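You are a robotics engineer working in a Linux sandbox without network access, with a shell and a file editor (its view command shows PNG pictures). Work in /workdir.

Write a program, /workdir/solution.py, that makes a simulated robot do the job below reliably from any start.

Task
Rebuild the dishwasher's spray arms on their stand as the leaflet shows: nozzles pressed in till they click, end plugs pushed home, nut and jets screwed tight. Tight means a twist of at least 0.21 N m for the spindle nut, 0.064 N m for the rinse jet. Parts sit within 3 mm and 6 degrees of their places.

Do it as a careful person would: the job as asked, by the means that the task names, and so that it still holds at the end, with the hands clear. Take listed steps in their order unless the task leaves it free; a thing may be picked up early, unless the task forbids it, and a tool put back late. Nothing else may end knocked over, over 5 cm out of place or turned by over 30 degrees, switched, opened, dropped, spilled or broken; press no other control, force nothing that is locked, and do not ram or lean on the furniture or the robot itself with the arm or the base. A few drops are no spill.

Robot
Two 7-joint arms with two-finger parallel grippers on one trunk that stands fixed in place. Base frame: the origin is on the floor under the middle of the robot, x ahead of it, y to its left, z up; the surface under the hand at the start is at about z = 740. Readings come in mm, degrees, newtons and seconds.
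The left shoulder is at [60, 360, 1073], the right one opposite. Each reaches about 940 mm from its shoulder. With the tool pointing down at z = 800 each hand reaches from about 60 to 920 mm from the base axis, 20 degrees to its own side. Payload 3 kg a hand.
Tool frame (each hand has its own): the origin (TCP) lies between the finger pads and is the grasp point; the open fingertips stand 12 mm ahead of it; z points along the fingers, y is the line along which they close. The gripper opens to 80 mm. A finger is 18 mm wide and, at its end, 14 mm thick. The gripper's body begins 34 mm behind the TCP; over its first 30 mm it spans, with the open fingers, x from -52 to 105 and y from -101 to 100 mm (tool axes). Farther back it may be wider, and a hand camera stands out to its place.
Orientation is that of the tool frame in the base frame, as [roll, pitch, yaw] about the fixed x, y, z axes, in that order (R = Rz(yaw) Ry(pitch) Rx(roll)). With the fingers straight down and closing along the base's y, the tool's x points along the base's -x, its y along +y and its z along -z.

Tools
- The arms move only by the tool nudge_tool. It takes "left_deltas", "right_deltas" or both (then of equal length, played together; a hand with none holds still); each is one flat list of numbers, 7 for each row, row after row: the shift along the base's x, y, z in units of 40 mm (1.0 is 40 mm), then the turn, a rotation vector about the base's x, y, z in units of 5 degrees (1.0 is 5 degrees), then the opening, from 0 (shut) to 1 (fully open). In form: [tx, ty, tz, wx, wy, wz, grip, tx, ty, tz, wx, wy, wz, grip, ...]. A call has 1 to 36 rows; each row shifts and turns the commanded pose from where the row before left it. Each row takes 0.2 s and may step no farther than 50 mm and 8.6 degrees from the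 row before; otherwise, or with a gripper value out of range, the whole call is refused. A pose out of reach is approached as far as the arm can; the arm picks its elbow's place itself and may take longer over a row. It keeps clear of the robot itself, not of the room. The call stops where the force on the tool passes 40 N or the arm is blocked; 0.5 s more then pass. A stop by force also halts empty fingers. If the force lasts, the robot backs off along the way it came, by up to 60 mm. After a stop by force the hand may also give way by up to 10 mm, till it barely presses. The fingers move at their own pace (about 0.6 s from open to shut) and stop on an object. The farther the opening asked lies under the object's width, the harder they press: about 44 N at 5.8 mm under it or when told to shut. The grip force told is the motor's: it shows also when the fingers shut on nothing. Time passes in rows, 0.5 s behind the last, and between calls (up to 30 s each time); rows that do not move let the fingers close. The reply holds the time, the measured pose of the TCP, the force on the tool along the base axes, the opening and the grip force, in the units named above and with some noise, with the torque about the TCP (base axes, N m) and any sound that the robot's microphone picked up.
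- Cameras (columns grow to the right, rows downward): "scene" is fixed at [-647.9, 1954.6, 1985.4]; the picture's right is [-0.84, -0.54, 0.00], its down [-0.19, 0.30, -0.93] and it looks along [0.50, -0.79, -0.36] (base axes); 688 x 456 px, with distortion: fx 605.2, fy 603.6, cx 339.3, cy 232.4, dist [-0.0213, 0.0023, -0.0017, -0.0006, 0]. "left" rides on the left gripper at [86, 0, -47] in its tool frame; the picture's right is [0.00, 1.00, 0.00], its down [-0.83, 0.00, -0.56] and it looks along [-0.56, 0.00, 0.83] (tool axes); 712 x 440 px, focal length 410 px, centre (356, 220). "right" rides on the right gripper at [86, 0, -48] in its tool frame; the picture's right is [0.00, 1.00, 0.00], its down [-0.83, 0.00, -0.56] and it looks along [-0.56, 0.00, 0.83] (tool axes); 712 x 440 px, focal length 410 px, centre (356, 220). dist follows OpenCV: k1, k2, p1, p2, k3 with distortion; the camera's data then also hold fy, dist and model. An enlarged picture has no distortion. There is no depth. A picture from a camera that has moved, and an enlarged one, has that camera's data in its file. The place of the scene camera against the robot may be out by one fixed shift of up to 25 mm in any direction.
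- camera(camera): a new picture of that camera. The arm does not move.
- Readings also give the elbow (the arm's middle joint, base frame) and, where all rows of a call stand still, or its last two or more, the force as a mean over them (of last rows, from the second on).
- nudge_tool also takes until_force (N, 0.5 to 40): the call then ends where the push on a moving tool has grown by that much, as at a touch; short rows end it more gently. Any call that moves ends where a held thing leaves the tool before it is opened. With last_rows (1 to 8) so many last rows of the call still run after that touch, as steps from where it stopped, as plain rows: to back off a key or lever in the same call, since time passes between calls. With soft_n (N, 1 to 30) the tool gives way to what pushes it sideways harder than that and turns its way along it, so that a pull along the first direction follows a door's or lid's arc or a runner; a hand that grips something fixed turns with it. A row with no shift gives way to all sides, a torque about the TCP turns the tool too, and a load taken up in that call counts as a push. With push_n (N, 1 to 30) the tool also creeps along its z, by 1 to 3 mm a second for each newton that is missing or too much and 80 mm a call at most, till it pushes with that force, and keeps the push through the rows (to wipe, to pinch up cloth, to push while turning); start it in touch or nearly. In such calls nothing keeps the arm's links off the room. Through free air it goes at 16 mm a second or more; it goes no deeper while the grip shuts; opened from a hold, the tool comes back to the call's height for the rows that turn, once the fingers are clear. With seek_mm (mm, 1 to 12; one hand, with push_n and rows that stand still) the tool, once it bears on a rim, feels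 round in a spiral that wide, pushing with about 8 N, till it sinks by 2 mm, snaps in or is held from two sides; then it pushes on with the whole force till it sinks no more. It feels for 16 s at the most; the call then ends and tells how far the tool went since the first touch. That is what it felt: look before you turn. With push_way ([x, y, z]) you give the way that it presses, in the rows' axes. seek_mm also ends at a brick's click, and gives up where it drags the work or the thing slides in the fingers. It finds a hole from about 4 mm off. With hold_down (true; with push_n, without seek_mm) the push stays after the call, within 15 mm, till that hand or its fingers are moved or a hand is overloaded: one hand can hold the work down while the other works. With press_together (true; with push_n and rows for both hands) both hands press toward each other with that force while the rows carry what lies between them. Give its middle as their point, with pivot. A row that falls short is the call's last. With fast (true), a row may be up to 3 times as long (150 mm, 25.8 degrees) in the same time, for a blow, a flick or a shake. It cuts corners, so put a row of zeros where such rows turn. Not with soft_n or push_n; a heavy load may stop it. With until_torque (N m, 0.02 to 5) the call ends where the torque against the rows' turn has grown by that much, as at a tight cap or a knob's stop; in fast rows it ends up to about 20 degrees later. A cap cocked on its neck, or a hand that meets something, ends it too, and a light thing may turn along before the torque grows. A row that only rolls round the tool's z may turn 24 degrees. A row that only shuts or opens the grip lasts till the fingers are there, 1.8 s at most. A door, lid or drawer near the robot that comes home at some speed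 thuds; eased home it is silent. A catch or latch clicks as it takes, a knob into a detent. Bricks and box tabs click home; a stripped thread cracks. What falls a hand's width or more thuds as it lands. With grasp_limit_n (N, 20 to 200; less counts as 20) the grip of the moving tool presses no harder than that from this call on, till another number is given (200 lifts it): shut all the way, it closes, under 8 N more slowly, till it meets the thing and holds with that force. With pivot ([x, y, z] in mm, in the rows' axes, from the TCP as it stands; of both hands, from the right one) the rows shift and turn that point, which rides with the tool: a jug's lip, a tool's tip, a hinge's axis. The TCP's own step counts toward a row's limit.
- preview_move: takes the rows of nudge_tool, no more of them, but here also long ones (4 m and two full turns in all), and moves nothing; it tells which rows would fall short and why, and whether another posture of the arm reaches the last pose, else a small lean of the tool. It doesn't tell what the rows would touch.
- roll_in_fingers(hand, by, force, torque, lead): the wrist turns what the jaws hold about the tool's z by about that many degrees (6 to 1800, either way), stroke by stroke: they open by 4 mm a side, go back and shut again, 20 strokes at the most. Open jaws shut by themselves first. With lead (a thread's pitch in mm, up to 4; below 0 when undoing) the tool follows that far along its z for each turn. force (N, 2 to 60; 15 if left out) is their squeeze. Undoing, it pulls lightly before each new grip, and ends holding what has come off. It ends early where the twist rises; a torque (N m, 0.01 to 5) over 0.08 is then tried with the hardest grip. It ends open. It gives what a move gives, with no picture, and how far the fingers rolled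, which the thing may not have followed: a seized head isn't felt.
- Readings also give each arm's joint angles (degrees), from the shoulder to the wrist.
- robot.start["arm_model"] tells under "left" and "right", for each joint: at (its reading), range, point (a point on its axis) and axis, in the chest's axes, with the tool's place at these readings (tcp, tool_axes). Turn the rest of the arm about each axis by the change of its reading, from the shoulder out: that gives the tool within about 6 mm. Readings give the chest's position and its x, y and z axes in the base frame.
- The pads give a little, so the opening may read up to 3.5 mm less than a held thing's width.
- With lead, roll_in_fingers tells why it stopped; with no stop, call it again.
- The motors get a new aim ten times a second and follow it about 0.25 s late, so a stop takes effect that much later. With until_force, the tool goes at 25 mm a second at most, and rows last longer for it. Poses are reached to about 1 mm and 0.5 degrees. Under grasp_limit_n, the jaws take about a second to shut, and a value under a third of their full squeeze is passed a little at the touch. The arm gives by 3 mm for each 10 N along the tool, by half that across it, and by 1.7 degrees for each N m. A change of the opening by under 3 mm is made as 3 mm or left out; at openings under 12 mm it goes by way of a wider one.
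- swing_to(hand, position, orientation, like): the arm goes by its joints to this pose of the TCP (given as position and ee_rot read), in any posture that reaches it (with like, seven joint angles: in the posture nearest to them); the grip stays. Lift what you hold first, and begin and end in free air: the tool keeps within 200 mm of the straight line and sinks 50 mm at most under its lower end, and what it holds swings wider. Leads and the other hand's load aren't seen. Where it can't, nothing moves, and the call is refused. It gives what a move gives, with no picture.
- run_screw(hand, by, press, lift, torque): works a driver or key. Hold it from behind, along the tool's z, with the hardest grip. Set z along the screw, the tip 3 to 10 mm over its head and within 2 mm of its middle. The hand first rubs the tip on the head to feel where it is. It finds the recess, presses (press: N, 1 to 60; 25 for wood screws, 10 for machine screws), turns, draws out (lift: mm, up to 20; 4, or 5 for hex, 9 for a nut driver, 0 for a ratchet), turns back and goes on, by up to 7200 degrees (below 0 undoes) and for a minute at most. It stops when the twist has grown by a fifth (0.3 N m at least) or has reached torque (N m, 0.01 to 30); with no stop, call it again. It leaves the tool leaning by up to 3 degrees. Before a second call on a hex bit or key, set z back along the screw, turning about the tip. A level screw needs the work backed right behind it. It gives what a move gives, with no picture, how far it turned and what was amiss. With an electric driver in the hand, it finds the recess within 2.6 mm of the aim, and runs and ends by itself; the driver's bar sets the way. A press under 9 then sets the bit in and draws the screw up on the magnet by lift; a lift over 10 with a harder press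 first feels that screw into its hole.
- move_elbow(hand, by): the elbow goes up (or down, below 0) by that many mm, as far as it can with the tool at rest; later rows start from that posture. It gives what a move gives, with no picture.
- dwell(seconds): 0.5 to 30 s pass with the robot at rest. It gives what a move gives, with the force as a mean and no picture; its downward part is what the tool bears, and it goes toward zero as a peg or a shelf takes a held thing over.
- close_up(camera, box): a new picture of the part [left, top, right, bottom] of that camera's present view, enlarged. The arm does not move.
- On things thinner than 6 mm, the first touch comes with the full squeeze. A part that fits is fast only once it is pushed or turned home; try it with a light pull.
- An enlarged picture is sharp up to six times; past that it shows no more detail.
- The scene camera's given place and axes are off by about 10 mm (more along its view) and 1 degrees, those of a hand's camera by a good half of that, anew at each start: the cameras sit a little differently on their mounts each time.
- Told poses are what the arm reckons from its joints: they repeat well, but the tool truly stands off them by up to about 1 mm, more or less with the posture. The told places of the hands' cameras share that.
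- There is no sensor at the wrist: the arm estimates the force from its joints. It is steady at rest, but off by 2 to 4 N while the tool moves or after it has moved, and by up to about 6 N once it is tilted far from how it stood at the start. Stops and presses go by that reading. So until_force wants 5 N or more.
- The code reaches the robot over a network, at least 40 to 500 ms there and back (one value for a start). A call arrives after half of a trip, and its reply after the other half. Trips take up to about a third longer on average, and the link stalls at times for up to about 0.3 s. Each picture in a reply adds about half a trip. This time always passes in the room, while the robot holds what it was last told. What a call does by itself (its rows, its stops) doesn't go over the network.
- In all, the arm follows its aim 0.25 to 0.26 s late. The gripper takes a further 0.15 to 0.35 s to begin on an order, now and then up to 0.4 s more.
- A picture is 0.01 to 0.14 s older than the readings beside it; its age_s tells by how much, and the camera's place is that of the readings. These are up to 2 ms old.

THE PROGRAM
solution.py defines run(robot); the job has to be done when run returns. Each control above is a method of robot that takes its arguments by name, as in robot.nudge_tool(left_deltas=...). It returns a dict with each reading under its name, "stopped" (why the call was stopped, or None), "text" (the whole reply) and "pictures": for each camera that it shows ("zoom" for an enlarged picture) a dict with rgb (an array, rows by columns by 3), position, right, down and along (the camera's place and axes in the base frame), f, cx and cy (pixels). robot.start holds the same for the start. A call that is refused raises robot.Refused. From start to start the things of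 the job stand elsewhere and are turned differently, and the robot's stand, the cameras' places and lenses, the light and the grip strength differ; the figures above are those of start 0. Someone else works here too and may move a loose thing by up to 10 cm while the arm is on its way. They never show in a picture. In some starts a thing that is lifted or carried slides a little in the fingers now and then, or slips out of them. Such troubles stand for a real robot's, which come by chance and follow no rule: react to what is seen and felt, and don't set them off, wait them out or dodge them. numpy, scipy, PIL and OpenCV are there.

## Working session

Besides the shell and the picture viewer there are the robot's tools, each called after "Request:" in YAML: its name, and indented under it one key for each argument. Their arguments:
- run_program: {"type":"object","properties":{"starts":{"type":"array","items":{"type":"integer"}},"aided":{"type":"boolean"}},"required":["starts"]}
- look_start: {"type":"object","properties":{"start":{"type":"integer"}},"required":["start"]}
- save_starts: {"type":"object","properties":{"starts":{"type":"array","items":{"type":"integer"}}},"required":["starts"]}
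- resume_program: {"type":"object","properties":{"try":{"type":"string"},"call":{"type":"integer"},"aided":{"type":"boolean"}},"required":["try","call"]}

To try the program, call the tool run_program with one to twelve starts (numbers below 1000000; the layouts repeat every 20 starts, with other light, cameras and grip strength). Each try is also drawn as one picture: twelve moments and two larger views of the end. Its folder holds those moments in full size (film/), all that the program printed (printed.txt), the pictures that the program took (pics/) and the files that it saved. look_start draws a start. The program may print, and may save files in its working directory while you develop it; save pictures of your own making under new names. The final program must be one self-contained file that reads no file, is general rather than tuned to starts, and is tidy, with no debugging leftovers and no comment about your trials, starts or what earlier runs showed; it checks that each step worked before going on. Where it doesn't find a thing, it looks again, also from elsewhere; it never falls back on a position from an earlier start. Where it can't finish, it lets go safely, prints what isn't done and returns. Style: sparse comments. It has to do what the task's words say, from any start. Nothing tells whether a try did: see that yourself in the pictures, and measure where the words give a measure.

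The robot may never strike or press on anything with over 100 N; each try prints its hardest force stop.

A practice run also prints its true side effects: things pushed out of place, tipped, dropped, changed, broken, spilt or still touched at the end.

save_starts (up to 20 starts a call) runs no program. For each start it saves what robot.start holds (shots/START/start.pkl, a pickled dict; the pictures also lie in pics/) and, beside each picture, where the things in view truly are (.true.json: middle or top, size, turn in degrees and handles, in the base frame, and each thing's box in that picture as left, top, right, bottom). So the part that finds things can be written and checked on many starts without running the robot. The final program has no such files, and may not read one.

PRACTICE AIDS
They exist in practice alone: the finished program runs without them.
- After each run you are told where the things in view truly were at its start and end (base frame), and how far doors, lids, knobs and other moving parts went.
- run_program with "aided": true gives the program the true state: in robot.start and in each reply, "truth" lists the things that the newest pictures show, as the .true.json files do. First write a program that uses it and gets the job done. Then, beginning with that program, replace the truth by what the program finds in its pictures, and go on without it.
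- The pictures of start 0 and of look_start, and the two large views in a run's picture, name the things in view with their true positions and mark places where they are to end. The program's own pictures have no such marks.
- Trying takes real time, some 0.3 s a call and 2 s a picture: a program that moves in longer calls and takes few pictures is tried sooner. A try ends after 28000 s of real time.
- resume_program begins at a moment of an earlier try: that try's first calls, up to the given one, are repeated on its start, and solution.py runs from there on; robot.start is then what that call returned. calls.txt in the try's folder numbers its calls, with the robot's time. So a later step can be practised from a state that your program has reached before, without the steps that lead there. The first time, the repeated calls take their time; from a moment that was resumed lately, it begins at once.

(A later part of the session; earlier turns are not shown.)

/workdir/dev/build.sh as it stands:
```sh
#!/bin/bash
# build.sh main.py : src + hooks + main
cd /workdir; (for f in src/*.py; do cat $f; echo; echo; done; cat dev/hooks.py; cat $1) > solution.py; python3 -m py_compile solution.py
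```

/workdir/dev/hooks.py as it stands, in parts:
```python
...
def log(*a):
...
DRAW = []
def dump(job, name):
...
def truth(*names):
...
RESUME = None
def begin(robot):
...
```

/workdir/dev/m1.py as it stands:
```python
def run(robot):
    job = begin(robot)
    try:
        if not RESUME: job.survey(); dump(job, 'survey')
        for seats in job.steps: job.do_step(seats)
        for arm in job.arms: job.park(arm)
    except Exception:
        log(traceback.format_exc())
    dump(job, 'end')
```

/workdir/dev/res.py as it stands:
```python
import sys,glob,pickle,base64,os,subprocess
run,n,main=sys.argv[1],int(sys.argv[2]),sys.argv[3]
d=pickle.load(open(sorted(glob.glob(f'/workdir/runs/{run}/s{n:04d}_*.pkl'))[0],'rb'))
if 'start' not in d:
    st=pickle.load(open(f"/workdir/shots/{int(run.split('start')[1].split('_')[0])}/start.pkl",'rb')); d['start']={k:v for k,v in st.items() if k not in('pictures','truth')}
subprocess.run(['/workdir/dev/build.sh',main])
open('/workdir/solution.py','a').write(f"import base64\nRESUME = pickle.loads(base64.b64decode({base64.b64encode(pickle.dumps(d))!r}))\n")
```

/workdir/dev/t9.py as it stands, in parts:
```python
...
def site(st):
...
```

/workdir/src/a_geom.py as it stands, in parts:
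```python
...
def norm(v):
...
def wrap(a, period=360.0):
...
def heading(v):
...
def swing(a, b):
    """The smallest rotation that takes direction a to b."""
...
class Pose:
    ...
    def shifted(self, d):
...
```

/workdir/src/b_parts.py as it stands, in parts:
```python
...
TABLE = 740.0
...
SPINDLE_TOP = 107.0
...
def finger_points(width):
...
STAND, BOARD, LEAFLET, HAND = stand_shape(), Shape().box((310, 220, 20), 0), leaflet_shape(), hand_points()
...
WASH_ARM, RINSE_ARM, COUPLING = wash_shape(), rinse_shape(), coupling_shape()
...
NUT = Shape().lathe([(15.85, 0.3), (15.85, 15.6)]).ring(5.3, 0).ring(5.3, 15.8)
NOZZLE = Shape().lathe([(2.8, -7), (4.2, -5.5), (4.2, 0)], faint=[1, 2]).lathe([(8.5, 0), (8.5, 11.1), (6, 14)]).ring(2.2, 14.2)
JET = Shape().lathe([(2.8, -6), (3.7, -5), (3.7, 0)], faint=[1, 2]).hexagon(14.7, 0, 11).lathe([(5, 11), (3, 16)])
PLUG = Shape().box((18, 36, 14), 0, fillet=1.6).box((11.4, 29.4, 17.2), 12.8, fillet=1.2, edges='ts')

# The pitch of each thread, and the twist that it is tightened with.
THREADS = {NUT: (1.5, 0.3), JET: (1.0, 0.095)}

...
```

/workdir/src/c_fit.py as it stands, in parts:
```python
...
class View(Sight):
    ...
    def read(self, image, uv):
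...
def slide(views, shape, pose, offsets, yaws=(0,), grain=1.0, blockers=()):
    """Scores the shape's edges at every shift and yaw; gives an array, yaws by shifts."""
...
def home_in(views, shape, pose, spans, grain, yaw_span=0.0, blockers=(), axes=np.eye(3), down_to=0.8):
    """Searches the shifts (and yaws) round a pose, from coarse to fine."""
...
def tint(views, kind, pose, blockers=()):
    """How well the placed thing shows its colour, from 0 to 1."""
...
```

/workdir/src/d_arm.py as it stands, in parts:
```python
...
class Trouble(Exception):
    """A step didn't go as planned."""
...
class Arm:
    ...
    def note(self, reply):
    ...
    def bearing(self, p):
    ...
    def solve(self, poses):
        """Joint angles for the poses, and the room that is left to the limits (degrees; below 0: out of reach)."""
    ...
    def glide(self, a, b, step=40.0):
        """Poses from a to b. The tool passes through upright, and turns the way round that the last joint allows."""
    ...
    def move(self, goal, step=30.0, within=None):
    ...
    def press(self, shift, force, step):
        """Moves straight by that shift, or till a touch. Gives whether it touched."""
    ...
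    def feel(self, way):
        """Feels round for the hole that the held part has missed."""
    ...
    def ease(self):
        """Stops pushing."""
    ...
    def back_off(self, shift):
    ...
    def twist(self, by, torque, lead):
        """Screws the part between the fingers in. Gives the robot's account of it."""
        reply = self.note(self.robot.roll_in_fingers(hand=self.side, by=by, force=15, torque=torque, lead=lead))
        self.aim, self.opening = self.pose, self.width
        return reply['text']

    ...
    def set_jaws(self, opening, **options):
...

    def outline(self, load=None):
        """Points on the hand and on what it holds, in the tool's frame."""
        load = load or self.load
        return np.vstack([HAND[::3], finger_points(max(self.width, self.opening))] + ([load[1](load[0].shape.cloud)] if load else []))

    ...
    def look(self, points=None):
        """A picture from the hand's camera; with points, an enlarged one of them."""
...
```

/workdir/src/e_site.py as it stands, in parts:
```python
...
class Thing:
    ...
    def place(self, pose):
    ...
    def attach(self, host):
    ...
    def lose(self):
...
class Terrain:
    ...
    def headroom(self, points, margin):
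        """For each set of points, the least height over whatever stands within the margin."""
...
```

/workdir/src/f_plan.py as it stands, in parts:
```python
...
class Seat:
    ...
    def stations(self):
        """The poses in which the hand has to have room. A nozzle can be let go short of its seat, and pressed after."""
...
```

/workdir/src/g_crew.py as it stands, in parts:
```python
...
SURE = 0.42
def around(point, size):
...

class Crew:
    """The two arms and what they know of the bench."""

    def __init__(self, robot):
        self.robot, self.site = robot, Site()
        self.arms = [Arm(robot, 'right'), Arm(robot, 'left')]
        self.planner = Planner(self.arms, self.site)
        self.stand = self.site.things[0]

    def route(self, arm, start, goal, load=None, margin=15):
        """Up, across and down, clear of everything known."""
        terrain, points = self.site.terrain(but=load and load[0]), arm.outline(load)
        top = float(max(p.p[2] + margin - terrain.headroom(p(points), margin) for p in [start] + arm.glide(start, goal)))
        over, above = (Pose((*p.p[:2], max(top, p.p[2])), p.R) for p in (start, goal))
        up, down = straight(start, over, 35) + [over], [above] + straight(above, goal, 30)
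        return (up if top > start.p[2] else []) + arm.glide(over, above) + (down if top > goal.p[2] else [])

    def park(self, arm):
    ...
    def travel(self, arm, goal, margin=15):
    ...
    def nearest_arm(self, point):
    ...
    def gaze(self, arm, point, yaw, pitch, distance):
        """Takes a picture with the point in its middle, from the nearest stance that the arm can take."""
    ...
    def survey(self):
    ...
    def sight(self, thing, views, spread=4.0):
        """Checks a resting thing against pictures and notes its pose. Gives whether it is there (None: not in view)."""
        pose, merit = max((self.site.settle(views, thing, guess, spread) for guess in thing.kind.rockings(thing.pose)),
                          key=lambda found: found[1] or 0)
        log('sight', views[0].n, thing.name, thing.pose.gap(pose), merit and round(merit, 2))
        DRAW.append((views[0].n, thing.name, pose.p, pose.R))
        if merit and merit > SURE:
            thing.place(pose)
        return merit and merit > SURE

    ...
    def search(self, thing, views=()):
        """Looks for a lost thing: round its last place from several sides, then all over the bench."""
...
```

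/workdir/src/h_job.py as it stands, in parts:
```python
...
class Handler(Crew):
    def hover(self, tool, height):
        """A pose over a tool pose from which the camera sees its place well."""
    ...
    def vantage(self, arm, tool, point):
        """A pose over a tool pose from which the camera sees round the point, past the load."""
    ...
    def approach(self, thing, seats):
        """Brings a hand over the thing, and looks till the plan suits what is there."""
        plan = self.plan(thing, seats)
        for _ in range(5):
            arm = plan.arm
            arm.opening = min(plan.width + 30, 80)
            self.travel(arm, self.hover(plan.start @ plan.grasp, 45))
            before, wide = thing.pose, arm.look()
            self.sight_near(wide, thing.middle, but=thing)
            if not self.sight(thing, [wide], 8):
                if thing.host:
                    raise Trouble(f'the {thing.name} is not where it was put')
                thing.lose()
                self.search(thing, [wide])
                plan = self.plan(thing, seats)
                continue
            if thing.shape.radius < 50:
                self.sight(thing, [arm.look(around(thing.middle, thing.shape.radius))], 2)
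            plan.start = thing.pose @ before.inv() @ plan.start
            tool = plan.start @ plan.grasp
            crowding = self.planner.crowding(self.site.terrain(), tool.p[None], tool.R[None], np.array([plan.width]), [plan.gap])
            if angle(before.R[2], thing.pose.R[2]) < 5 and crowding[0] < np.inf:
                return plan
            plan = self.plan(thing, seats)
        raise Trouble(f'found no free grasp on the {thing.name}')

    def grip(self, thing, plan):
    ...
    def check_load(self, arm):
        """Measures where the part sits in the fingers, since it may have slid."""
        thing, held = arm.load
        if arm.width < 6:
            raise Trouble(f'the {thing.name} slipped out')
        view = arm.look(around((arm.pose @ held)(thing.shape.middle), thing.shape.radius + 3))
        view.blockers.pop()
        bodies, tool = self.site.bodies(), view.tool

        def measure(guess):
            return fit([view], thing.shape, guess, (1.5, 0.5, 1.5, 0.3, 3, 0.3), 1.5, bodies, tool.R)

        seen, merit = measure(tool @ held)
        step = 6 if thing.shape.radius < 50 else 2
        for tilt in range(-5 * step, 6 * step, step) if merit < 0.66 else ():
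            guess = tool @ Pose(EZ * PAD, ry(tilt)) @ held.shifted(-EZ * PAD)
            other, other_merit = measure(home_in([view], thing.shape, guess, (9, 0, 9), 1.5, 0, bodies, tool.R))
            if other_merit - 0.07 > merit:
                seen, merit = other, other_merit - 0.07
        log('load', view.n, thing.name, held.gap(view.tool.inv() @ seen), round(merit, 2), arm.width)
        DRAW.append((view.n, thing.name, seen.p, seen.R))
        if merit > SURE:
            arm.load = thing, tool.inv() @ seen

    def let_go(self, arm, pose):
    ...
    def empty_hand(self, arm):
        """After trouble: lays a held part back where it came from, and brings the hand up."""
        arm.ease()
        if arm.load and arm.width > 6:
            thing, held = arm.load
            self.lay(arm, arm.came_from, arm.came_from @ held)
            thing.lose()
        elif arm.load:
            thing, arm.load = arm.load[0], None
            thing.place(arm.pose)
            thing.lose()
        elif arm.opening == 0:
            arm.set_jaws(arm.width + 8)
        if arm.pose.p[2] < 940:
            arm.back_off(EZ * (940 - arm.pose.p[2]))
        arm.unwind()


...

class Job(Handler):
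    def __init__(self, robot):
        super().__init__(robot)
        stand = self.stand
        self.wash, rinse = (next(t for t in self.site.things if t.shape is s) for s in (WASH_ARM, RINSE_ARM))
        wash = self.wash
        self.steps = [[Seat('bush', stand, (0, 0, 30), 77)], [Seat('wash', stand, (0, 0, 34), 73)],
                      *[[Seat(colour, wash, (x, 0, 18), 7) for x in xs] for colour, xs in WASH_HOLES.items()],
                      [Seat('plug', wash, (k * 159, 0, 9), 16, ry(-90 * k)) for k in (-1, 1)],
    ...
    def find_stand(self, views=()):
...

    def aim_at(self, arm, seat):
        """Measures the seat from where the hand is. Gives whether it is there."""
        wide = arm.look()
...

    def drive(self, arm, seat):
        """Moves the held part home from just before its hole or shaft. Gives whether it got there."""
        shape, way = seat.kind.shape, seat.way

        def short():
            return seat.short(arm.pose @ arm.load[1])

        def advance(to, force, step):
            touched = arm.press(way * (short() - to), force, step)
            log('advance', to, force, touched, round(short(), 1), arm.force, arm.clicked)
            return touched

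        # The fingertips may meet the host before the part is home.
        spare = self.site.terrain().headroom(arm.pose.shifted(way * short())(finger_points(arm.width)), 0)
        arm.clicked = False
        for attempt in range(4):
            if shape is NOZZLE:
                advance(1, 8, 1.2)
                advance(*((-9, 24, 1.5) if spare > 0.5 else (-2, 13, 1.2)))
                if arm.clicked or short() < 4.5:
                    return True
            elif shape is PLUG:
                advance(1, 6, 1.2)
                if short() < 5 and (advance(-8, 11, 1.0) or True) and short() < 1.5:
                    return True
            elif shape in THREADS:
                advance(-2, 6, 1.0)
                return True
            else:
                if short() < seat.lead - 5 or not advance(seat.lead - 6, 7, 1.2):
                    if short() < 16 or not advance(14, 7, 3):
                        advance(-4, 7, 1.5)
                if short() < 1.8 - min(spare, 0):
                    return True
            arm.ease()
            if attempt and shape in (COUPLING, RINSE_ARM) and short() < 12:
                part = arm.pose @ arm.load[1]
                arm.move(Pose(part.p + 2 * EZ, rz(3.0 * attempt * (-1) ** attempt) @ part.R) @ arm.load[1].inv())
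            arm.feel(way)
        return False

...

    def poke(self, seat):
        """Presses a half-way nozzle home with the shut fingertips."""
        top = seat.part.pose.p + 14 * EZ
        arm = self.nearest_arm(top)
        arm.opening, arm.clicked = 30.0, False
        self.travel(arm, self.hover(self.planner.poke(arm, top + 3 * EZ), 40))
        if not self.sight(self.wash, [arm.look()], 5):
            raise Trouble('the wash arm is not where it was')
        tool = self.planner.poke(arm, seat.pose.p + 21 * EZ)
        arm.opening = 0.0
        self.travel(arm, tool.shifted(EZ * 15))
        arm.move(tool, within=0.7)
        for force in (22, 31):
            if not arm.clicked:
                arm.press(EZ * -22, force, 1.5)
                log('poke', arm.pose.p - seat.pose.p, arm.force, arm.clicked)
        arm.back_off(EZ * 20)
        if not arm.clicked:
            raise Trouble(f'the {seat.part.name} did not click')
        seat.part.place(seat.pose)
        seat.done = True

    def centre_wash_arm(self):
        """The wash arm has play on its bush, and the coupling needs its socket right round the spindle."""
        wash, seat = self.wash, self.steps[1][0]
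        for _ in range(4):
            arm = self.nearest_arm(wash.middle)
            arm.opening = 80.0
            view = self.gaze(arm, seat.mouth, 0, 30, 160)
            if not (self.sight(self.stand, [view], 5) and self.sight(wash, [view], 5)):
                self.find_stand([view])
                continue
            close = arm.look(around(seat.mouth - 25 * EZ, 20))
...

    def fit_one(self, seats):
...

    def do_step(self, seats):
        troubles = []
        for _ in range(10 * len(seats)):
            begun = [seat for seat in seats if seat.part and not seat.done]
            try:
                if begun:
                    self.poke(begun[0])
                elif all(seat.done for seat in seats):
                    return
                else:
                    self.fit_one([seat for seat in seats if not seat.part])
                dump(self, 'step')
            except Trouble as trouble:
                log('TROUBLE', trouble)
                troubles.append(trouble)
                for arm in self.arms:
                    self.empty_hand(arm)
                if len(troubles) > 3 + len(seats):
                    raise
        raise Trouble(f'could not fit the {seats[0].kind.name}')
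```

```bash
cd /workdir; rm -rf /tmp/src_bak2; cp -r src /tmp/src_bak2; python3 - <<'E'
import re
def sub(f,a,b,cnt=1):
    s=open(f).read(); assert s.count(a)>=1,(f,a); open(f,'w').write(s.replace(a,b,cnt))
sub('src/b_parts.py','''# The pitch of each thread, and the twist that it is tightened with.
THREADS = {NUT: (1.5, 0.3), JET: (1.0, 0.095)}''','''# The pitch of each thread, the twist that it is tightened with, and the least that will do.
THREADS = {NUT: (1.5, 0.27, 0.225), JET: (1.0, 0.11, 0.08)}''')
sub('src/d_arm.py','''        """Screws the part between the fingers in. Gives the robot's account of it."""
        reply = self.note(self.robot.roll_in_fingers(hand=self.side, by=by, force=15, torque=torque, lead=lead))
        self.aim, self.opening = self.pose, self.width
        return reply['text']''','''        """Turns the part between the fingers on its thread. Gives the twist that was reached, if one ended it."""
        text = self.note(self.robot.roll_in_fingers(hand=self.side, by=by, force=15, torque=torque, lead=lead))['text']
        self.aim, self.opening = self.pose, self.width
        slipped = re.search(r'at about ([\\d.]+) N m', text)
        return torque if 'rose to the torque' in text else float(slipped[1]) if slipped else 0.0''')
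sub('src/g_crew.py','''        top = float(max(p.p[2] + margin - terrain.headroom(p(points), margin) for p in [start] + arm.glide(start, goal)))
''','''        way = [start] + arm.glide(start, goal)
        top = float(max(p.p[2] + margin - terrain.headroom(p(points), margin) for p in way))
        if norm((goal.p - start.p)[:2]) > 150:
            top = max(top, *(aloft(p, points).p[2] for p in way if p.p[2] < 1000), 0)
''')
sub('src/g_crew.py','''class Crew:''','''def aloft(tool, points):
    """The tool pose, raised till its points would clear the stand wherever that has been moved to."""
    return tool.shifted(EZ * max(0, TABLE + SPINDLE_TOP + 15 - tool(points)[:, 2].min()))


class Crew:''')
s=open('src/h_job.py').read()
a=s.index('        def measure(guess):'); b=s.index("        log('load'")
s=s[:a]+'''        def measure(guess, slack):
            return fit([view], thing.shape, guess, slack, 1.5, bodies, tool.R)

        seen, merit = measure(tool @ held, (1.5, 0.5, 0.7, 0, 0, 0))
        step = 6 if thing.shape.radius < 50 else 2
        for tilt in range(-5 * step, 6 * step, step) if merit < 0.66 else (0,):
            guess = tool @ Pose(EZ * PAD, ry(tilt)) @ held.shifted(-EZ * PAD)
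            guess = home_in([view], thing.shape, guess, (9, 0, 9), 1.5, 0, bodies, tool.R)
            other, other_merit = measure(guess, (1.5, 0.5, 1.5, 0.3, 3, 0.3))
            if other_merit - 0.07 > merit:
                seen, merit = other, other_merit - 0.07
'''+s[b:]
s=s.replace('''        if arm.width < 6:
            raise Trouble(f'the {thing.name} slipped out')
        view''','''        arm.check_hold()
        view''')
s=s.replace('''        arm.ease()
        if arm.load and arm.width > 6:
''','''        arm.ease()
        if arm.load and arm.load[0].host:
            self.let_go(arm, arm.pose @ arm.load[1])
        elif arm.load and arm.width > 6:
''')
a=s.index('    def drive(self'); b=s.index('    def poke(self')
s=s[:a]+'''    def drive(self, arm, seat):
        """Moves the held part home from just before its hole or shaft. Gives whether it got there."""
        shape, way = seat.kind.shape, seat.way

        def short():
            return seat.short(arm.pose @ arm.load[1])

        def advance(to, force, step):
            touched = arm.press(way * (short() - to), force, step)
            log('advance', to, force, touched, round(short(), 1), arm.force, arm.clicked)
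            arm.check_hold()
            return touched

        # The fingertips may meet the host before the part is home.
        spare = self.site.terrain().headroom(arm.pose.shifted(way * short())(finger_points(arm.width)), 0)
        arm.clicked = False
        for attempt in range(4):
            if shape is NOZZLE:
                advance(1, 8, 1.2)
                advance(*((-9, 24, 1.5) if spare > 0.5 else (-2, 13, 1.2)))
                if arm.clicked or short() < 4.5:
                    return True
            elif shape is PLUG:
                advance(1, 6, 1.2)
                if short() < 5:
                    advance(-8, 11, 1.0)
                if short() < 1.5:
                    return short() > -6
            elif shape in THREADS:
                touched = advance(-3, 6, 1.0)
                if shape is NUT or short() < 4.6:
                    return touched or short() > -1.5
            else:
                if short() < seat.lead - 5 or not advance(seat.lead - 6, 7, 1.2):
                    if short() < 16 or not advance(14, 7, 3):
                        advance(-5, 7, 1.5)
                if short() < 1.8 - min(spare, 0):
                    return short() > -4
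            arm.ease()
            if attempt and shape in (COUPLING, RINSE_ARM) and short() < 12:
                part = arm.pose @ arm.load[1]
                arm.move(Pose(part.p + 2 * EZ, rz(3.0 * attempt * (-1) ** attempt) @ part.R) @ arm.load[1].inv())
            arm.feel(way)
        return False

    def insert(self, thing, plan):
        arm, seat = plan.arm, plan.seat
        turned = seat.pose.inv() @ plan.goal

        def tool(before):
            return (seat.pose @ turned @ arm.load[1].inv()).shifted(-seat.way * before)

        for _ in range(3):
            if not self.arrive(arm, self.vantage(arm, tool(seat.lead + 6), seat.mouth)):
                continue
            self.check_load(arm)
            if not self.aim_at(arm, seat):
                self.find_stand()
                continue
            terrain = self.site.terrain()
            for pose in (tool(seat.short(station)) for station in seat.stations()):
                room = min(terrain.headroom(pose(finger_points(arm.width)), 0) + 2, terrain.headroom(pose(HAND), 1))
                if room < 0 or arm.solve([pose])[1][0] < 0:
                    raise Trouble(f'the grasp on the {thing.name} leaves no room at its place')
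            self.travel(arm, tool(seat.lead + 3).shifted(EZ * 12), margin=4)
            arm.move(tool(seat.lead + 3), step=6, within=0.35)
            log('over', tool(seat.lead + 3).gap(arm.pose), arm.force)
            if self.drive(arm, seat):
                thing.attach(seat.host)
                seat.part = thing
                return self.leave(arm, seat)
            arm.look()
            arm.back_off(-seat.way * (seat.lead + 5 - seat.short(arm.pose @ arm.load[1])))
        raise Trouble(f'the {thing.name} did not go on')

    def leave(self, arm, seat):
        """Lets go of a part in its seat and checks it. A threaded one is screwed tight first if the grasp allows it."""
        thing, held = arm.load
        grasp, fast = held.inv(), arm.clicked or thing.shape not in (NOZZLE, *THREADS)
        if thing.shape in THREADS and norm(grasp.p[:2]) < 2 and grasp.R[2, 2] < -0.995:
            fast = self.screw(arm, seat)
        else:
            arm.ease()
            self.let_go(arm, arm.pose @ held)
        seat.done = self.confirm(arm, seat) < HOME and fast
        truth(thing.name.split()[-1], 'stand', 'wash arm')

    def screw(self, arm, seat):
        """Gives whether the part got tight at its seat."""
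        thing, held = arm.load
        pitch, torque, least = THREADS[thing.shape]
        thing.place(arm.pose @ held)
        thing.held, arm.load = False, None
        short, twist = seat.short(thing.pose), 0.0
        for _ in range(7):
            twist = arm.twist(min(1800, 360 * (max(short, 0) / pitch + 0.8)), torque, pitch)
            before, short = short, self.inspect(arm, seat)
            log('rolled', twist, before, short); truth(thing.name.split()[-1], 'stand', 'rinse arm', 'wash arm')
            if short is None or twist >= least or short > max(HOME, before - 0.7):
                break
            if before < 1 and short < 1:
                torque = least
        if twist and short and short > HOME:
            arm.twist(-400, 2 * torque, -pitch)
            arm.set_jaws(arm.width + 7)
        arm.back_off(EZ * 25)
        return twist >= least

    def inspect(self, arm, seat):
        """Measures a part at its seat from where the hand is. Gives how far it is short of home, or None if it isn't seen."""
        thing, shape = seat.part, seat.part.shape
        view = arm.look()
        self.sight(seat.host, [view], 2)
        bodies, way = self.site.bodies(but=thing), seat.way
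        home = Pose(seat.pose.p, swing(thing.pose.R[:, 2], seat.pose.R[:, 2]) @ thing.pose.R)
        if shape.radius < 50:
            view = arm.look(around(home(shape.middle) - way * seat.short(thing.pose) / 2, shape.radius + 6))
        offsets, yaws = np.outer(np.arange(-1.5, min(seat.lead, 20) + 2, 0.5), -way), range(0, 60, 6) if shape is JET else [0]
        score = slide([view], shape, home, offsets, yaws, 0.8, bodies)
        k, j = np.unravel_index(score.argmax(), score.shape)
        spin = 3 * (thing.kind.order < 24)
        pose, merit = fit([view], shape, Pose(home.p + offsets[j], rz(yaws[k]) @ home.R), (0.6, 0.6, 0.6, 1, 1, spin), 1.5, bodies)
        colour = tint([view], thing.kind, pose, bodies)
        log('inspect', view.n, thing.name, home.gap(pose), round(seat.short(pose), 1), round(merit, 2), round(colour, 2))
        DRAW.append((view.n, thing.name, pose.p, pose.R))
        if merit * min(1.0, colour / 0.3) < SURE:
            return None
        short = seat.short(pose)
        thing.place(Pose(home.p - way * max(short, 0) * (short > 1), rz(home.gap(pose)[5]) @ home.R))
        return short

    def confirm(self, arm, seat):
        """Like inspect, but from more sides if need be. A part that isn't there is given up as lost."""
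        for yaw in (0, 70, -70, None):
            short = self.inspect(arm, seat)
            if short is not None:
                return short
            if yaw is not None:
                self.look_at(arm, seat, yaw)
        thing, seat.part, seat.done = seat.part, None, False
        thing.lose()
        raise Trouble(f'the {thing.name} is not in its place')

    def look_at(self, arm, seat, yaw=0):
        arm.opening = 80.0
        view = self.gaze(arm, seat.pose.p, yaw, 10, 200)
        if not self.sight(self.stand, [view], 5):
            self.find_stand([view])
            self.gaze(arm, seat.pose.p, yaw, 10, 200)

'''+s[b:]
s=s.replace('''    def aim_at(self''','''    def arrive(self, arm, tool):
        """Comes down to a pose by the stand once that is seen from above. Gives whether it was still there."""
        self.travel(arm, aloft(tool, arm.outline()))
        view = arm.look()
        if self.sight(self.stand, [view], 5) is False:
            self.find_stand([view])
            return False
        self.travel(arm, tool)
        return True

    def aim_at(self''')
a=s.index('    def poke(self'); b=s.index('    def centre_wash_arm')
s=s[:a]+'''    def poke(self, seat):
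        """Presses a half-way nozzle home with the shut fingertips."""
        arm = self.nearest_arm(seat.pose.p)
        arm.opening, arm.clicked = 30.0, False
        if not self.arrive(arm, self.hover(self.planner.poke(arm, seat.pose.p + 21 * EZ), 40)):
            return
        self.confirm(arm, seat)
        tool = self.planner.poke(arm, seat.pose.p + 21 * EZ)
        arm.opening = 0.0
        self.travel(arm, tool.shifted(EZ * 15))
        arm.move(tool, within=0.7)
        firm = False
        for force in (22, 31):
            if not arm.clicked:
                firm = arm.press(EZ * -22, force, 1.5)
                log('poke', arm.pose.p - seat.pose.p, arm.force, arm.clicked)
        arm.back_off(EZ * 30)
        arm.set_jaws(40)
        short = self.confirm(arm, seat)
        seat.done = short < HOME and (arm.clicked or firm and short < 0.7)
        if not seat.done:
            raise Trouble(f'the {seat.part.name} did not click')

    def regrip(self, seat):
        """Takes hold of a part that is in its seat but not yet home, and brings it there."""
        plan = self.approach(seat.part, [seat])
        self.grip(seat.part, plan)
        if not self.drive(plan.arm, seat):
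            raise Trouble(f'the {seat.part.name} did not go home')
        self.leave(plan.arm, seat)

'''+s[b:]
s=s.replace('''                if thing.host:
                    raise Trouble(f'the {thing.name} is not where it was put')
                thing.lose()
                self.search(thing, [wide])
''','''                bearer = self.stand if thing.host else thing
                bearer.lose()
                self.search(bearer, [wide])
''')
a=s.index('    def do_step(self')
s=s[:a]+'''    def do_step(self, seats):
        troubles = 0
        for _ in range(10 * len(seats)):
            begun = [seat for seat in seats if seat.part and not seat.done]
            try:
                if begun:
                    (self.poke if begun[0].kind.shape is NOZZLE else self.regrip)(begun[0])
                elif all(seat.done for seat in seats):
                    return
                else:
                    self.fit_one([seat for seat in seats if not seat.part])
                dump(self, 'step')
            except (Trouble, self.robot.Refused) as trouble:
                log('TROUBLE', trouble)
                troubles += 1
                for arm in self.arms:
                    self.empty_hand(arm)
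                if troubles > 3 + len(seats):
                    raise
        raise Trouble(f'could not fit the {seats[0].kind.name}')

    def check_plugs(self):
        """The plugs are a sliding fit, and the later work may have shaken them out a little."""
        seats = next(seats for seats in self.steps if seats[0].kind.shape is PLUG)
        for seat in seats:
            arm = self.nearest_arm(seat.pose.p)
            self.look_at(arm, seat, wrap(heading(seat.way) + 90 - arm.bearing(seat.pose.p), 180))
            try:
                seat.done = self.confirm(arm, seat) < 1.5
            except Trouble:
                seat.done = False
        self.do_step(seats)

    def work(self):
        self.survey()
        for seats in self.steps:
            self.do_step(seats)
        self.check_plugs()

    def withdraw(self):
        for arm in self.arms:
            try:
                if arm.load or arm.opening == 0:
                    self.empty_hand(arm)
                self.park(arm)
            except (Trouble, self.robot.Refused) as trouble:
                print(f'The {arm.side} hand could not be cleared: {trouble}')


def run(robot):
    job = Job(robot)
    try:
        job.work()
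    except (Trouble, robot.Refused) as trouble:
        print(f'Stopped: {trouble}.')
    finally:
        job.withdraw()
    undone = [seat.kind.name for seats in job.steps for seat in seats if not seat.done]
    print('Not done: ' + ', '.join(undone) if undone else 'The spray arms are rebuilt.')
'''
s=s.replace('''class Job(Handler):''','''HOME = 2.0


class Job(Handler):''')
open('src/h_job.py','w').write(s)
sub('src/d_arm.py','''    def outline(self, load=None):''','''    def check_hold(self):
        if self.width < 6:
            raise Trouble(f'the {self.load[0].name} slipped out')

    def outline(self, load=None):''')
sub('src/g_crew.py','''        if merit and merit > SURE:
            thing.place(pose)
        return merit and merit > SURE''','''        if merit is None:
            return None
        if merit > SURE:
            thing.place(pose)
        return bool(merit > SURE)''')
open('dev/m1.py','w').write('''def run(robot):
    job = begin(robot)
    try:
        if not RESUME: job.survey(); dump(job, 'survey')
        for seats in job.steps: job.do_step(seats)
        job.check_plugs()
    except Exception:
        log(traceback.format_exc())
    dump(job, 'end')
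    job.withdraw()
    log('UNDONE', [seat.kind.name for seats in job.steps for seat in seats if not seat.done])
''')
E
dev/build.sh dev/m1.py; df -h /workdir | tail -1; du -sh runs
```

```text
/dev/vda        252G  2.2G   79G   3% /
762M	runs
```

```bash
cd /workdir; ls runs/021_start14/s*.pkl; head -5 runs/021_start14/calls.txt; grep -c . runs/021_start14/calls.txt; sed -n '505,508p' runs/021_start14/calls.txt | cut -c1-150; python3 dev/res.py 021_start14 506 dev/m1.py
```

```text
runs/021_start14/s0424_squeezed.pkl
runs/021_start14/s0479_step.pkl
runs/021_start14/s0506_step.pkl
runs/021_start14/s0536_step.pkl
runs/021_start14/s0569_step.pkl
runs/021_start14/s0600_step.pkl
runs/021_start14/s0632_step.pkl
runs/021_start14/s0634_end.pkl
1 1.2 s nudge_tool
2 2.5 s nudge_tool
3 3.5 s nudge_tool
4 6.2 s nudge_tool
5 8.7 s nudge_tool
634
505 801.6 s nudge_tool
506 801.8 s camera
507 803.2 s preview_move
508 803.4 s preview_move
```

Request:
resume_program:
  try: "021_start14"
  call: 506
  aided: true

```text
start 14: the program ran to its end; ended at 1427 s after 202 calls; force stops 0; side effects: none; picture: runs/024_start14/film.png
truly, at the start (base frame, mm): spray arm stand middle [638.0, 28.0, 793.0], turned -78.0 degrees; bearing bush middle [523.0, -276.0, 769.0], turned -77.0 degrees; steel wash arm middle [650.0, 401.0, 774.0], turned -5.0 degrees; square coupling middle [544.0, -340.0, 775.0], turned -77.0 degrees; steel rinse arm middle [666.0, -378.0, 768.0], turned -77.0 degrees; thrust ring middle [586.0, -260.0, 764.0], turned -77.0 degrees; arm end plug middle [699.0, 283.0, 775.0], turned -98.0 degrees; arm end plug middle [767.0, 277.0, 775.0], turned -98.0 degrees; spindle nut middle [688.0, -298.0, 768.0], turned -77.0 degrees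; blue wash nozzle middle [534.0, 341.0, 763.0], turned -95.0 degrees; blue wash nozzle middle [589.0, 337.0, 763.0], turned -95.0 degrees; blue wash nozzle middle [583.0, 277.0, 763.0], turned -95.0 degrees; blue wash nozzle middle [638.0, 272.0, 763.0], turned -95.0 degrees; red wash nozzle middle [543.0, 213.0, 748.0], turned -46.0 degrees; red wash nozzle middle [644.0, 332.0, 763.0], turned -95.0 degrees; rinse jet middle [752.0, -221.0, 765.0], turned -77.0 degrees
truly, at the end (base frame, mm): spray arm stand middle [636.0, 31.0, 793.0], turned -78.0 degrees; steel wash arm middle [636.0, 31.0, 788.0], turned -78.0 degrees; square coupling middle [636.0, 31.0, 807.0], turned -78.0 degrees; steel rinse arm middle [636.0, 31.0, 820.0], turned -79.0 degrees; thrust ring middle [637.0, 31.0, 832.0], turned -80.0 degrees; arm end plug middle [606.0, 173.0, 782.0], turned 101.0 degrees; arm end plug middle [666.0, -110.0, 782.0], turned -77.0 degrees; spindle nut middle [636.0, 31.0, 844.0], turned -101.0 degrees; blue wash nozzle middle [619.0, 112.0, 795.0], turned -98.0 degrees; blue wash nozzle middle [653.0, -49.0, 795.0], turned -98.0 degrees; blue wash nozzle middle [646.0, -16.0, 795.0], turned -98.0 degrees; blue wash nozzle middle [626.0, 78.0, 795.0], turned -97.0 degrees; red wash nozzle middle [612.0, 145.0, 796.0], turned 27.0 degrees; red wash nozzle middle [660.0, -82.0, 795.0], turned -98.0 degrees; rinse jet middle [545.0, 13.0, 829.0], turned -108.0 degrees; rinse jet middle [726.0, 49.0, 829.0], turned -46.0 degrees
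```

```bash
cd /workdir; W=230 dev/lg 024_start14 | grep -v "preview\|until_force\|^.*sight.*\(board\|leaflet\)" | sed 's/TRUTH.*stand.,/T/' | cut -c1-220 | head -120
```

```text
[506 0s] plan thrust ring right 3.1 final [ 586.62 -260.06  759.77] [15. -0.] [637.9   27.88 828.6 ] [12.  0.] [-0.    0.   13.75] 28 7.0
[510 807s] sight 510 thrust ring [ 0.2  -0.42 -0.02  0.    0.    0.  ] 0.54
[511 807s] sight 511 thrust ring [ 0.   -0.05 -0.02  0.    0.    0.  ] 0.79
[518 818s] grip thrust ring 26.8 28 [-0.03 -0.17  0.31 -0.1  -0.03  0.2 ]
[519 818s] load 519 thrust ring [-1.61 -0.1   0.19 -0.   -0.   -0.  ] 0.69 26.8
[522 824s] sight 522 stand [-0.37  0.15 -0.09 -0.    0.    0.05] 0.67
[524 826s] load 524 thrust ring [ 1.16  0.02 -0.22 -0.   -0.    0.  ] 0.77 26.8
[525 826s] sight 525 stand [ 0.01 -0.08 -0.07  0.    0.   -0.01] 0.69
[526 826s] mouth 526 stand [ 0.17 -0.02  0.    0.    0.    0.  ] 0.73
[530 833s] over [-0.18  0.11 -0.28 -0.21  0.03 -0.17] [-1.5  0.5  0.1]
[531 836s] advance 13 7 False 13.4 [2.5 0.8 0.1] False
[532 838s] advance -5 7 True 4.7 [0.9 0.4 0.2] False
[534 842s]   . nudge_tool {'right_deltas': 4, 'push_n': 9, 'push_way': [-0.0, -0.0, -1.0], 'seek_mm': 3} [637.6, 27.9, 841.6] [-180.0, 0.0, -167.8] F[-0.6, 0.5, 0.5] T[0.09, -0.01, 0.06] w26.8 g43.8 q[36, 42, -2, 92, 2, 
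[535 844s] advance -5 7 True -0.9 [-0.7  0.3  0.6] False
[539 848s] sight 539 stand [-0.17 -0.46 -0.06 -0.    0.    0.05] 0.59
[540 848s] inspect 540 thrust ring [ 0.14  0.57 -0.66 -0.14 -0.05  0.  ] -0.7 0.75 0.51
[540 848s] T [638.0, 28.0, 793.0], -78.0, 0), ('steel wash arm', [638.0, 28.0, 788.0], -78.0, 0), ('thrust ring', [637.0, 28.0, 832.0], -79.0, 0)]
[540 848s] plan spindle nut right 0.5 final [ 688.7  -297.47  759.69] [15. -0.] [637.54  27.47 836.38] [12.  0.] [-0.    0.   15.15] 31.7 7.0
[544 857s] sight 544 spindle nut [-0.09 -0.25 -0.01  0.    0.    0.  ] 0.68
[545 857s] sight 545 spindle nut [-0.24 -0.12 -0.01  0.    0.    0.  ] 0.67
[553 869s] grip spindle nut 31.2 31.7 [-0.37 -0.66 -0.72 -0.03  0.1  -0.2 ]
[554 869s] load 554 spindle nut [-1.67 -0.1   1.52  0.01  2.93 -0.  ] 0.67 31.2
[557 874s] sight 557 stand [ 0.12  0.49 -0.06 -0.   -0.   -0.06] 0.67
[559 876s] load 559 spindle nut [ 0.42 -0.03 -0.24 -0.    0.   -0.  ] 0.56 31.2
[560 876s] sight 560 stand [-0.09 -0.17 -0.04 -0.    0.    0.04] 0.65
[561 876s] mouth 561 stand [ 0.26 -0.22 -0.    0.    0.    0.  ] 0.69
[564 883s] over [ 0.15  0.07  0.12 -0.3  -0.07 -0.01] [-1.7  0.4 -0.9]
[565 885s] advance -3 6 True 7.0 [ 2.7  1.6 -0.6] False
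[569 889s] sight 569 stand [-0.09  0.58 -0.06 -0.    0.   -0.03] 0.67
[570 889s] inspect 570 spindle nut [ 0.07 -0.36  8.76  0.07 -0.1  -0.  ] 8.8 0.52 0.81
[570 889s] T [638.0, 28.0, 793.0], -78.0, 0), ('steel wash arm', [637.0, 28.0, 788.0], -78.0, 0), ('spindle nut', [638.0, 28.0, 853.0], -82.0, 0)]
[570 889s] plan spindle nut left 0.1 final [637.72  28.14 844.99] [-3.  0.] [637.72  28.14 836.23] [-3.  0.] [-0.    0.   11.25] 31.7 7.0
[576 908s] sight 576 stand [ 0.81 -0.59  0.14  0.   -0.    0.07] 0.71
[576 908s] sight 576 spindle nut [ 0.39  0.07 -0.01  0.    0.    0.  ] 0.62
[577 908s] sight 577 spindle nut [-0.24 -0.04  0.04  0.    0.    0.  ] 0.64
[586 922s] grip spindle nut 30.8 31.7 [ 0.52  0.52  0.19  0.21 -0.04  0.07]
[587 922s] load 587 spindle nut [-0.44 -0.49 -0.09 -0.   -0.    0.  ] 0.65 30.8
[588 925s] advance -3 6 True 8.9 [1.8 2.4 1.8] False
[589 994s]   . roll_in_fingers {'hand': 'left', 'by': 1800, 'force': 15, 'torque': 0.27, 'lead': 1.5} [638.9, 28.3, 853.5] [-179.7, 0.0, -73.3] F[0.4, 1.1, 1.1] T[-0.2, 0.0, -0.08] w48.4 g0.0 q[-9, 48, 46, 98, -43, 53, -
[590 994s] sight 590 stand [0.81 1.25 0.04 0.   0.   0.22] 0.7
[591 994s] inspect 591 spindle nut [ 0.21 -0.01  4.86 -0.15 -0.02  0.  ] 4.9 0.65 0.72
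[591 994s] rolled 0.0 8.885768822334626 4.862367276126861
[591 994s] T [638.0, 28.0, 793.0], -78.0, 0), ('steel wash arm', [638.0, 28.0, 788.0], -78.0, 0), ('steel rinse arm', [637.0, 27.0, 820.0], -78.0, 0), ('spindle nut', [638.0, 28.0, 848.0], -141.0, 0)]
[592 1061s]   . roll_in_fingers {'hand': 'left', 'by': 1454.9681462704466, 'force': 15, 'torque': 0.27, 'lead': 1.5} [638.6, 28.7, 852.6] [-179.6, -0.9, -63.4] F[0.8, 1.3, 1.1] T[-0.21, 0.13, -0.03] w45.2 g0.0 q[-8, 47, 
[593 1061s] sight 593 stand [0. 0. 0. 0. 0. 0.] None
[594 1061s] inspect 594 spindle nut [ 0.03  0.09  1.32 -0.39 -0.05 -0.  ] 1.3 0.64 0.7
[594 1061s] rolled 0.0 4.862367276126861 1.3164497435724343
[594 1061s] T [638.0, 28.0, 793.0], -78.0, 0), ('steel wash arm', [638.0, 28.0, 788.0], -78.0, 0), ('steel rinse arm', [637.0, 27.0, 820.0], -78.0, 0), ('spindle nut', [638.0, 28.0, 844.0], 49.0, 0)]
[595 1089s]   . roll_in_fingers {'hand': 'left', 'by': 603.9479384573842, 'force': 15, 'torque': 0.27, 'lead': 1.5} [637.8, 28.4, 852.8] [179.7, -0.1, 11.4] F[0.7, 2.0, 1.3] T[-0.28, 0.02, 0.11] w45.2 g0.1 q[1, 42, 32, 9
[596 1089s] sight 596 stand [-0.7  -0.31  0.14 -0.    0.   -0.33] 0.53
[597 1089s] inspect 597 spindle nut [ 0.03  0.62  0.1  -0.11 -0.15  0.  ] 0.1 0.64 0.8
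[597 1089s] rolled 0.27 1.3164497435724343 0.09819576815743858
[597 1089s] T [638.0, 28.0, 793.0], -78.0, 0), ('steel wash arm', [638.0, 28.0, 788.0], -78.0, 0), ('steel rinse arm', [637.0, 27.0, 820.0], -78.0, 0), ('spindle nut', [638.0, 28.0, 844.0], -101.0, 0)]
[599 1091s] sight 599 stand [-0.14 -0.19  0.15 -0.   -0.    0.04] 0.68
[600 1091s] inspect 600 spindle nut [ 0.17  0.56  0.25  0.03 -0.29  0.  ] 0.3 0.63 0.91
[600 1091s] T [638.0, 28.0, 793.0], -78.0, 0), ('steel wash arm', [638.0, 28.0, 788.0], -78.0, 0), ('spindle nut', [638.0, 28.0, 844.0], -101.0, 0)]
[600 1091s] plan rinse jet right 0.9 final [ 752.18 -220.33  760.01] [13. -0.] [548.43   8.3  825.15] [-18.   0.] [-0.   -0.   15.25] 14.7 7.0
[606 1108s] sight 606 rinse jet [-0.09 -0.98 -0.01  0.    0.    2.56] 0.64
[606 1108s] sight 606 rinse jet [-0.12 -0.63 -0.01  0.    0.    0.42] 0.65
[607 1108s] sight 607 rinse jet [-0.1  -0.01  0.01  0.    0.   -0.07] 0.75
[614 1119s] grip rinse jet 13.6 14.7 [ 0.24  0.46 -0.06 -0.   -0.41  0.16]
[615 1119s] load 615 rinse jet [ 0.04 -0.09  0.09  0.   -0.    0.  ] 0.82 13.6
[618 1124s] sight 618 stand [-1.31 -0.6  -0.06  0.   -0.    0.18] 0.57
[620 1126s] load 620 rinse jet [ 0.02  0.01  0.02  0.    0.   -0.  ] 0.81 13.6
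[621 1126s] sight 621 stand [-0.09  0.04 -0.06  0.   -0.    0.  ] 0.54
[621 1126s] sight 621 rinse arm [-0.38  0.59  0.   -0.    0.   -0.49] 0.71
[622 1126s] mouth 622 rinse arm [ 0.15  0.01 -0.06  0.    0.    0.  ] 0.81
[627 1135s] over [-0.48  0.05 -0.07 -0.3   0.14  0.39] [-1.6  0.4  0.3]
[628 1137s] advance -3 6 True 1.7 [-1.4  0.4  0.2] False
[629 1197s]   . roll_in_fingers {'hand': 'right', 'by': 910.296137362582, 'force': 15, 'torque': 0.11, 'lead': 1.0} [547.1, 8.2, 840.3] [-179.6, -0.9, 150.7] F[-1.4, -0.5, -0.6] T[0.14, -0.46, 0.03] w23.2 g0.1 q[46, 30, 
[630 1197s] sight 630 rinse arm [-0.63  0.06 -0.03 -0.   -0.    0.02] 0.74
[631 1197s] inspect 631 rinse jet [ 0.34 -0.44 -0.03 -0.15 -0.32 48.47] -0.0 0.79 0.31
[631 1197s] rolled 0.0 1.7286003815627282 -0.033069059556851244
[631 1197s] T [637.0, 28.0, 793.0], -78.0, 0), ('steel wash arm', [637.0, 27.0, 788.0], -78.0, 0), ('steel rinse arm', [637.0, 27.0, 820.0], -78.0, 0), ('rinse jet', [547.0, 8.0, 829.0], 61.0, 0)]
[632 1223s]   . roll_in_fingers {'hand': 'right', 'by': 288.0, 'force': 15, 'torque': 0.11, 'lead': 1.0} [547.1, 8.2, 839.4] [179.4, -0.5, -138.8] F[-1.2, 0.2, 1.2] T[0.24, -0.16, 0.05] w24.0 g0.1 q[31, 30, 6, 113, -4, 3
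[633 1223s] sight 633 rinse arm [ 0.1  -0.81 -0.05  0.   -0.    0.38] 0.67
[634 1223s] inspect 634 rinse jet [ 0.37  0.43 -0.72 -0.    0.09 12.  ] -0.7 0.85 0.53
[634 1223s] rolled 0.11 -0.033069059556851244 -0.7236219230821916
[634 1223s] T [637.0, 28.0, 793.0], -78.0, 0), ('steel wash arm', [637.0, 27.0, 788.0], -78.0, 0), ('steel rinse arm', [637.0, 27.0, 820.0], -78.0, 0), ('rinse jet', [547.0, 8.0, 829.0], -107.0, 0)]
[636 1225s] sight 636 rinse arm [ 0.15 -0.07 -0.01 -0.   -0.   -0.11] 0.7
[637 1225s] inspect 637 rinse jet [ 0.08  0.19 -0.26  0.15 -0.07 -0.08] -0.3 0.78 0.68
[637 1225s] T [637.0, 28.0, 793.0], -78.0, 0), ('steel wash arm', [637.0, 27.0, 788.0], -78.0, 0), ('rinse jet', [547.0, 8.0, 829.0], -107.0, 0)]
[637 1225s] plan rinse jet right 1.0 final [ 766.   -279.27  760.  ] [13. -0.] [726.39  45.83 824.06] [42.  0.] [-0.   -0.   15.25] 14.7 7.0
[641 1232s] sight 641 rinse jet [ 0.15 -0.25 -0.01  0.    0.    1.63] 0.66
[642 1232s] sight 642 rinse jet [-0.09 -0.04  0.01  0.    0.   -0.82] 0.75
[646 1239s] grip rinse jet 13.6 14.7 [-0.25 -0.04  0.25 -0.07 -0.12 -0.04]
[647 1239s] load 647 rinse jet [-0.09 -0.08  0.06 -0.    0.    0.  ] 0.83 13.6
[650 1245s] sight 650 stand [ 0.68 -0.56 -0.    0.    0.   -0.15] 0.73
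[652 1247s] load 652 rinse jet [-0.01 -0.01  0.02 -0.    0.    0.  ] 0.85 13.6
[653 1247s] sight 653 stand [-0.11  0.13 -0.01 -0.    0.   -0.01] 0.72
[653 1247s] sight 653 rinse arm [ 0.32  0.62 -0.07 -0.   -0.    0.18] 0.77
[654 1247s] mouth 654 rinse arm [-0.22 -0.07  0.02  0.    0.    0.  ] 0.76
[658 1254s] over [-0.02  0.16  0.03  0.21 -0.06 -0.23] [-1.9  0.2 -0.9]
[659 1256s] advance -3 6 True 2.8 [-0.7  0.2 -0.9] False
[660 1318s]   . roll_in_fingers {'hand': 'right', 'by': 1308.8020241464374, 'force': 15, 'torque': 0.11, 'lead': 1.0} [727.2, 46.2, 840.3] [179.4, 0.0, 101.3] F[-1.5, 0.0, -0.1] T[0.04, -0.07, -0.07] w23.2 g0.1 q[38, 61,
[661 1318s] sight 661 rinse arm [ 0.74  1.33  0.04  0.    0.   -0.93] 0.58
[662 1318s] inspect 662 rinse jet [-0.67 -0.15  0.23  0.3  -0.51  1.2 ] 0.2 0.85 0.37
[662 1318s] rolled 0.0 2.8355611781845482 0.2276914222444475
[662 1318s] T [637.0, 28.0, 793.0], -78.0, 0), ('steel wash arm', [637.0, 27.0, 788.0], -78.0, 0), ('steel rinse arm', [637.0, 27.0, 820.0], -78.0, 0), ('rinse jet', [547.0, 9.0, 829.0], -108.0, 0), ('rins
[663 1342s]   . roll_in_fingers {'hand': 'right', 'by': 369.9689120080011, 'force': 15, 'torque': 0.11, 'lead': 1.0} [727.1, 45.5, 840.0] [-179.6, -0.1, -75.8] F[-1.3, 0.2, -0.4] T[0.07, -0.07, 0.01] w24.0 g0.1 q[22, 62,
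[664 1342s] sight 664 rinse arm [ 0.25 -1.61 -0.01 -0.   -0.    0.84] 0.61
[665 1342s] inspect 665 rinse jet [-0.72 -0.1   0.02 -0.23 -0.48 60.35] 0.0 0.83 0.67
[665 1342s] rolled 0.11 0.2276914222444475 0.019359811717890807
[665 1342s] T [637.0, 28.0, 793.0], -78.0, 0), ('steel wash arm', [637.0, 27.0, 788.0], -78.0, 0), ('steel rinse arm', [637.0, 27.0, 820.0], -78.0, 0), ('rinse jet', [547.0, 9.0, 829.0], -108.0, 0), ('rins
[667 1344s] sight 667 rinse arm [-0.96  0.04 -0.04  0.   -0.   -0.09] 0.66
[668 1344s] inspect 668 rinse jet [ 0.05  0.08  0.07 -0.06 -0.39  0.78] 0.1 0.84 0.72
[668 1344s] T [637.0, 28.0, 793.0], -78.0, 0), ('steel wash arm', [637.0, 27.0, 788.0], -78.0, 0), ('rinse jet', [547.0, 9.0, 829.0], -108.0, 0), ('rinse jet', [727.0, 46.0, 829.0], -46.0, 0)]
[670 1350s] sight 670 stand [-0.36  0.56  0.01 -0.   -0.   -0.17] 0.75
[671 1350s] sight 671 wash arm [-0.09 -0.43  0.03  0.    0.    0.13] 0.68
[672 1350s] inspect 672 end plug [ 0.07 -1.74 -0.18  0.26  0.17 -0.29] 1.7 0.6 0.95
[676 1361s] sight 676 stand [ 1.92 -0.41  0.06 -0.   -0.    0.21] 0.71
[677 1361s] sight 677 wash arm [-0.01  0.81 -0.    0.   -0.   -0.07] 0.73
[678 1361s] inspect 678 end plug [-0.52  1.28 -0.15  0.32  0.63  0.65] 1.4 0.6 0.99
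[678 1361s] plan end plug right 1.0 final [ 673.17 -129.59  783.72] [102.   0.] [ 672.81 -127.91  783.72] [102.   0.] [-3.25  0.    4.5 ] 36 7.0
[684 1375s] sight 684 stand [-1.46 -0.26 -0.16 -0.    0.   -0.28] 0.73
[684 1375s] sight 684 end plug [-0.44 -1.12 -0.04  0.   -0.   -4.45] 0.49
[685 1375s] sight 685 end plug [ 0.13  0.65 -0.03 -0.    0.    3.76] 0.53
[694 1389s] grip end plug 35.2 36 [ 0.11  0.15 -0.45  0.2   0.01 -0.21]
[695 1389s] load 695 end plug [ 0.8   0.    0.24 -0.   -0.   -0.  ] 0.74 35.2
[696 1391s] advance 1 6 False 1.9 [-2.2 -2.1 -0.6] False
```

```bash
cd /workdir; W=200 dev/lg 024_start14 696 | grep -v "preview\|until_force" | cut -c1-200 | head -20; RAW=1 python3 dev/vw.py 024_start14 2 1 554 519 559 524 545 600
```

```text
[696 1391s] advance 1 6 False 1.9 [-2.2 -2.1 -0.6] False
[697 1393s] advance -8 11 True 1.7 [-1.7 -0.1 -0.7] False
[699 1412s]   . nudge_tool {'right_deltas': 4, 'push_n': 9, 'push_way': [-0.20621813512879764, 0.9785060447406493, -3.391268522481848e-05], 'seek_mm': 3} [668.8, -121.0, 787.4] [179.3, -1.1, -78.0] F[
[700 1413s] advance 1 6 True -1.9 [-1.   0.5 -0.3] False
[701 1415s] advance -8 11 True -2.2 [-1.3 -0.2  0.4] False
[705 1419s] sight 705 wash arm [-1.13  3.73  0.03  0.   -0.   -0.06] 0.86
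[706 1419s] inspect 706 end plug [ 0.36 -1.33  0.24  0.11 -0.13  1.56] 1.4 0.48 0.97
[706 1419s] TRUTH [('spray arm stand', [636.0, 31.0, 793.0], -78.0, 0), ('steel wash arm', [636.0, 31.0, 788.0], -78.0, 0), ('arm end plug', [606.0, 173.0, 782.0], 101.0, 176), ('arm end plug', [666.0
[708 1427s] UNDONE []
```

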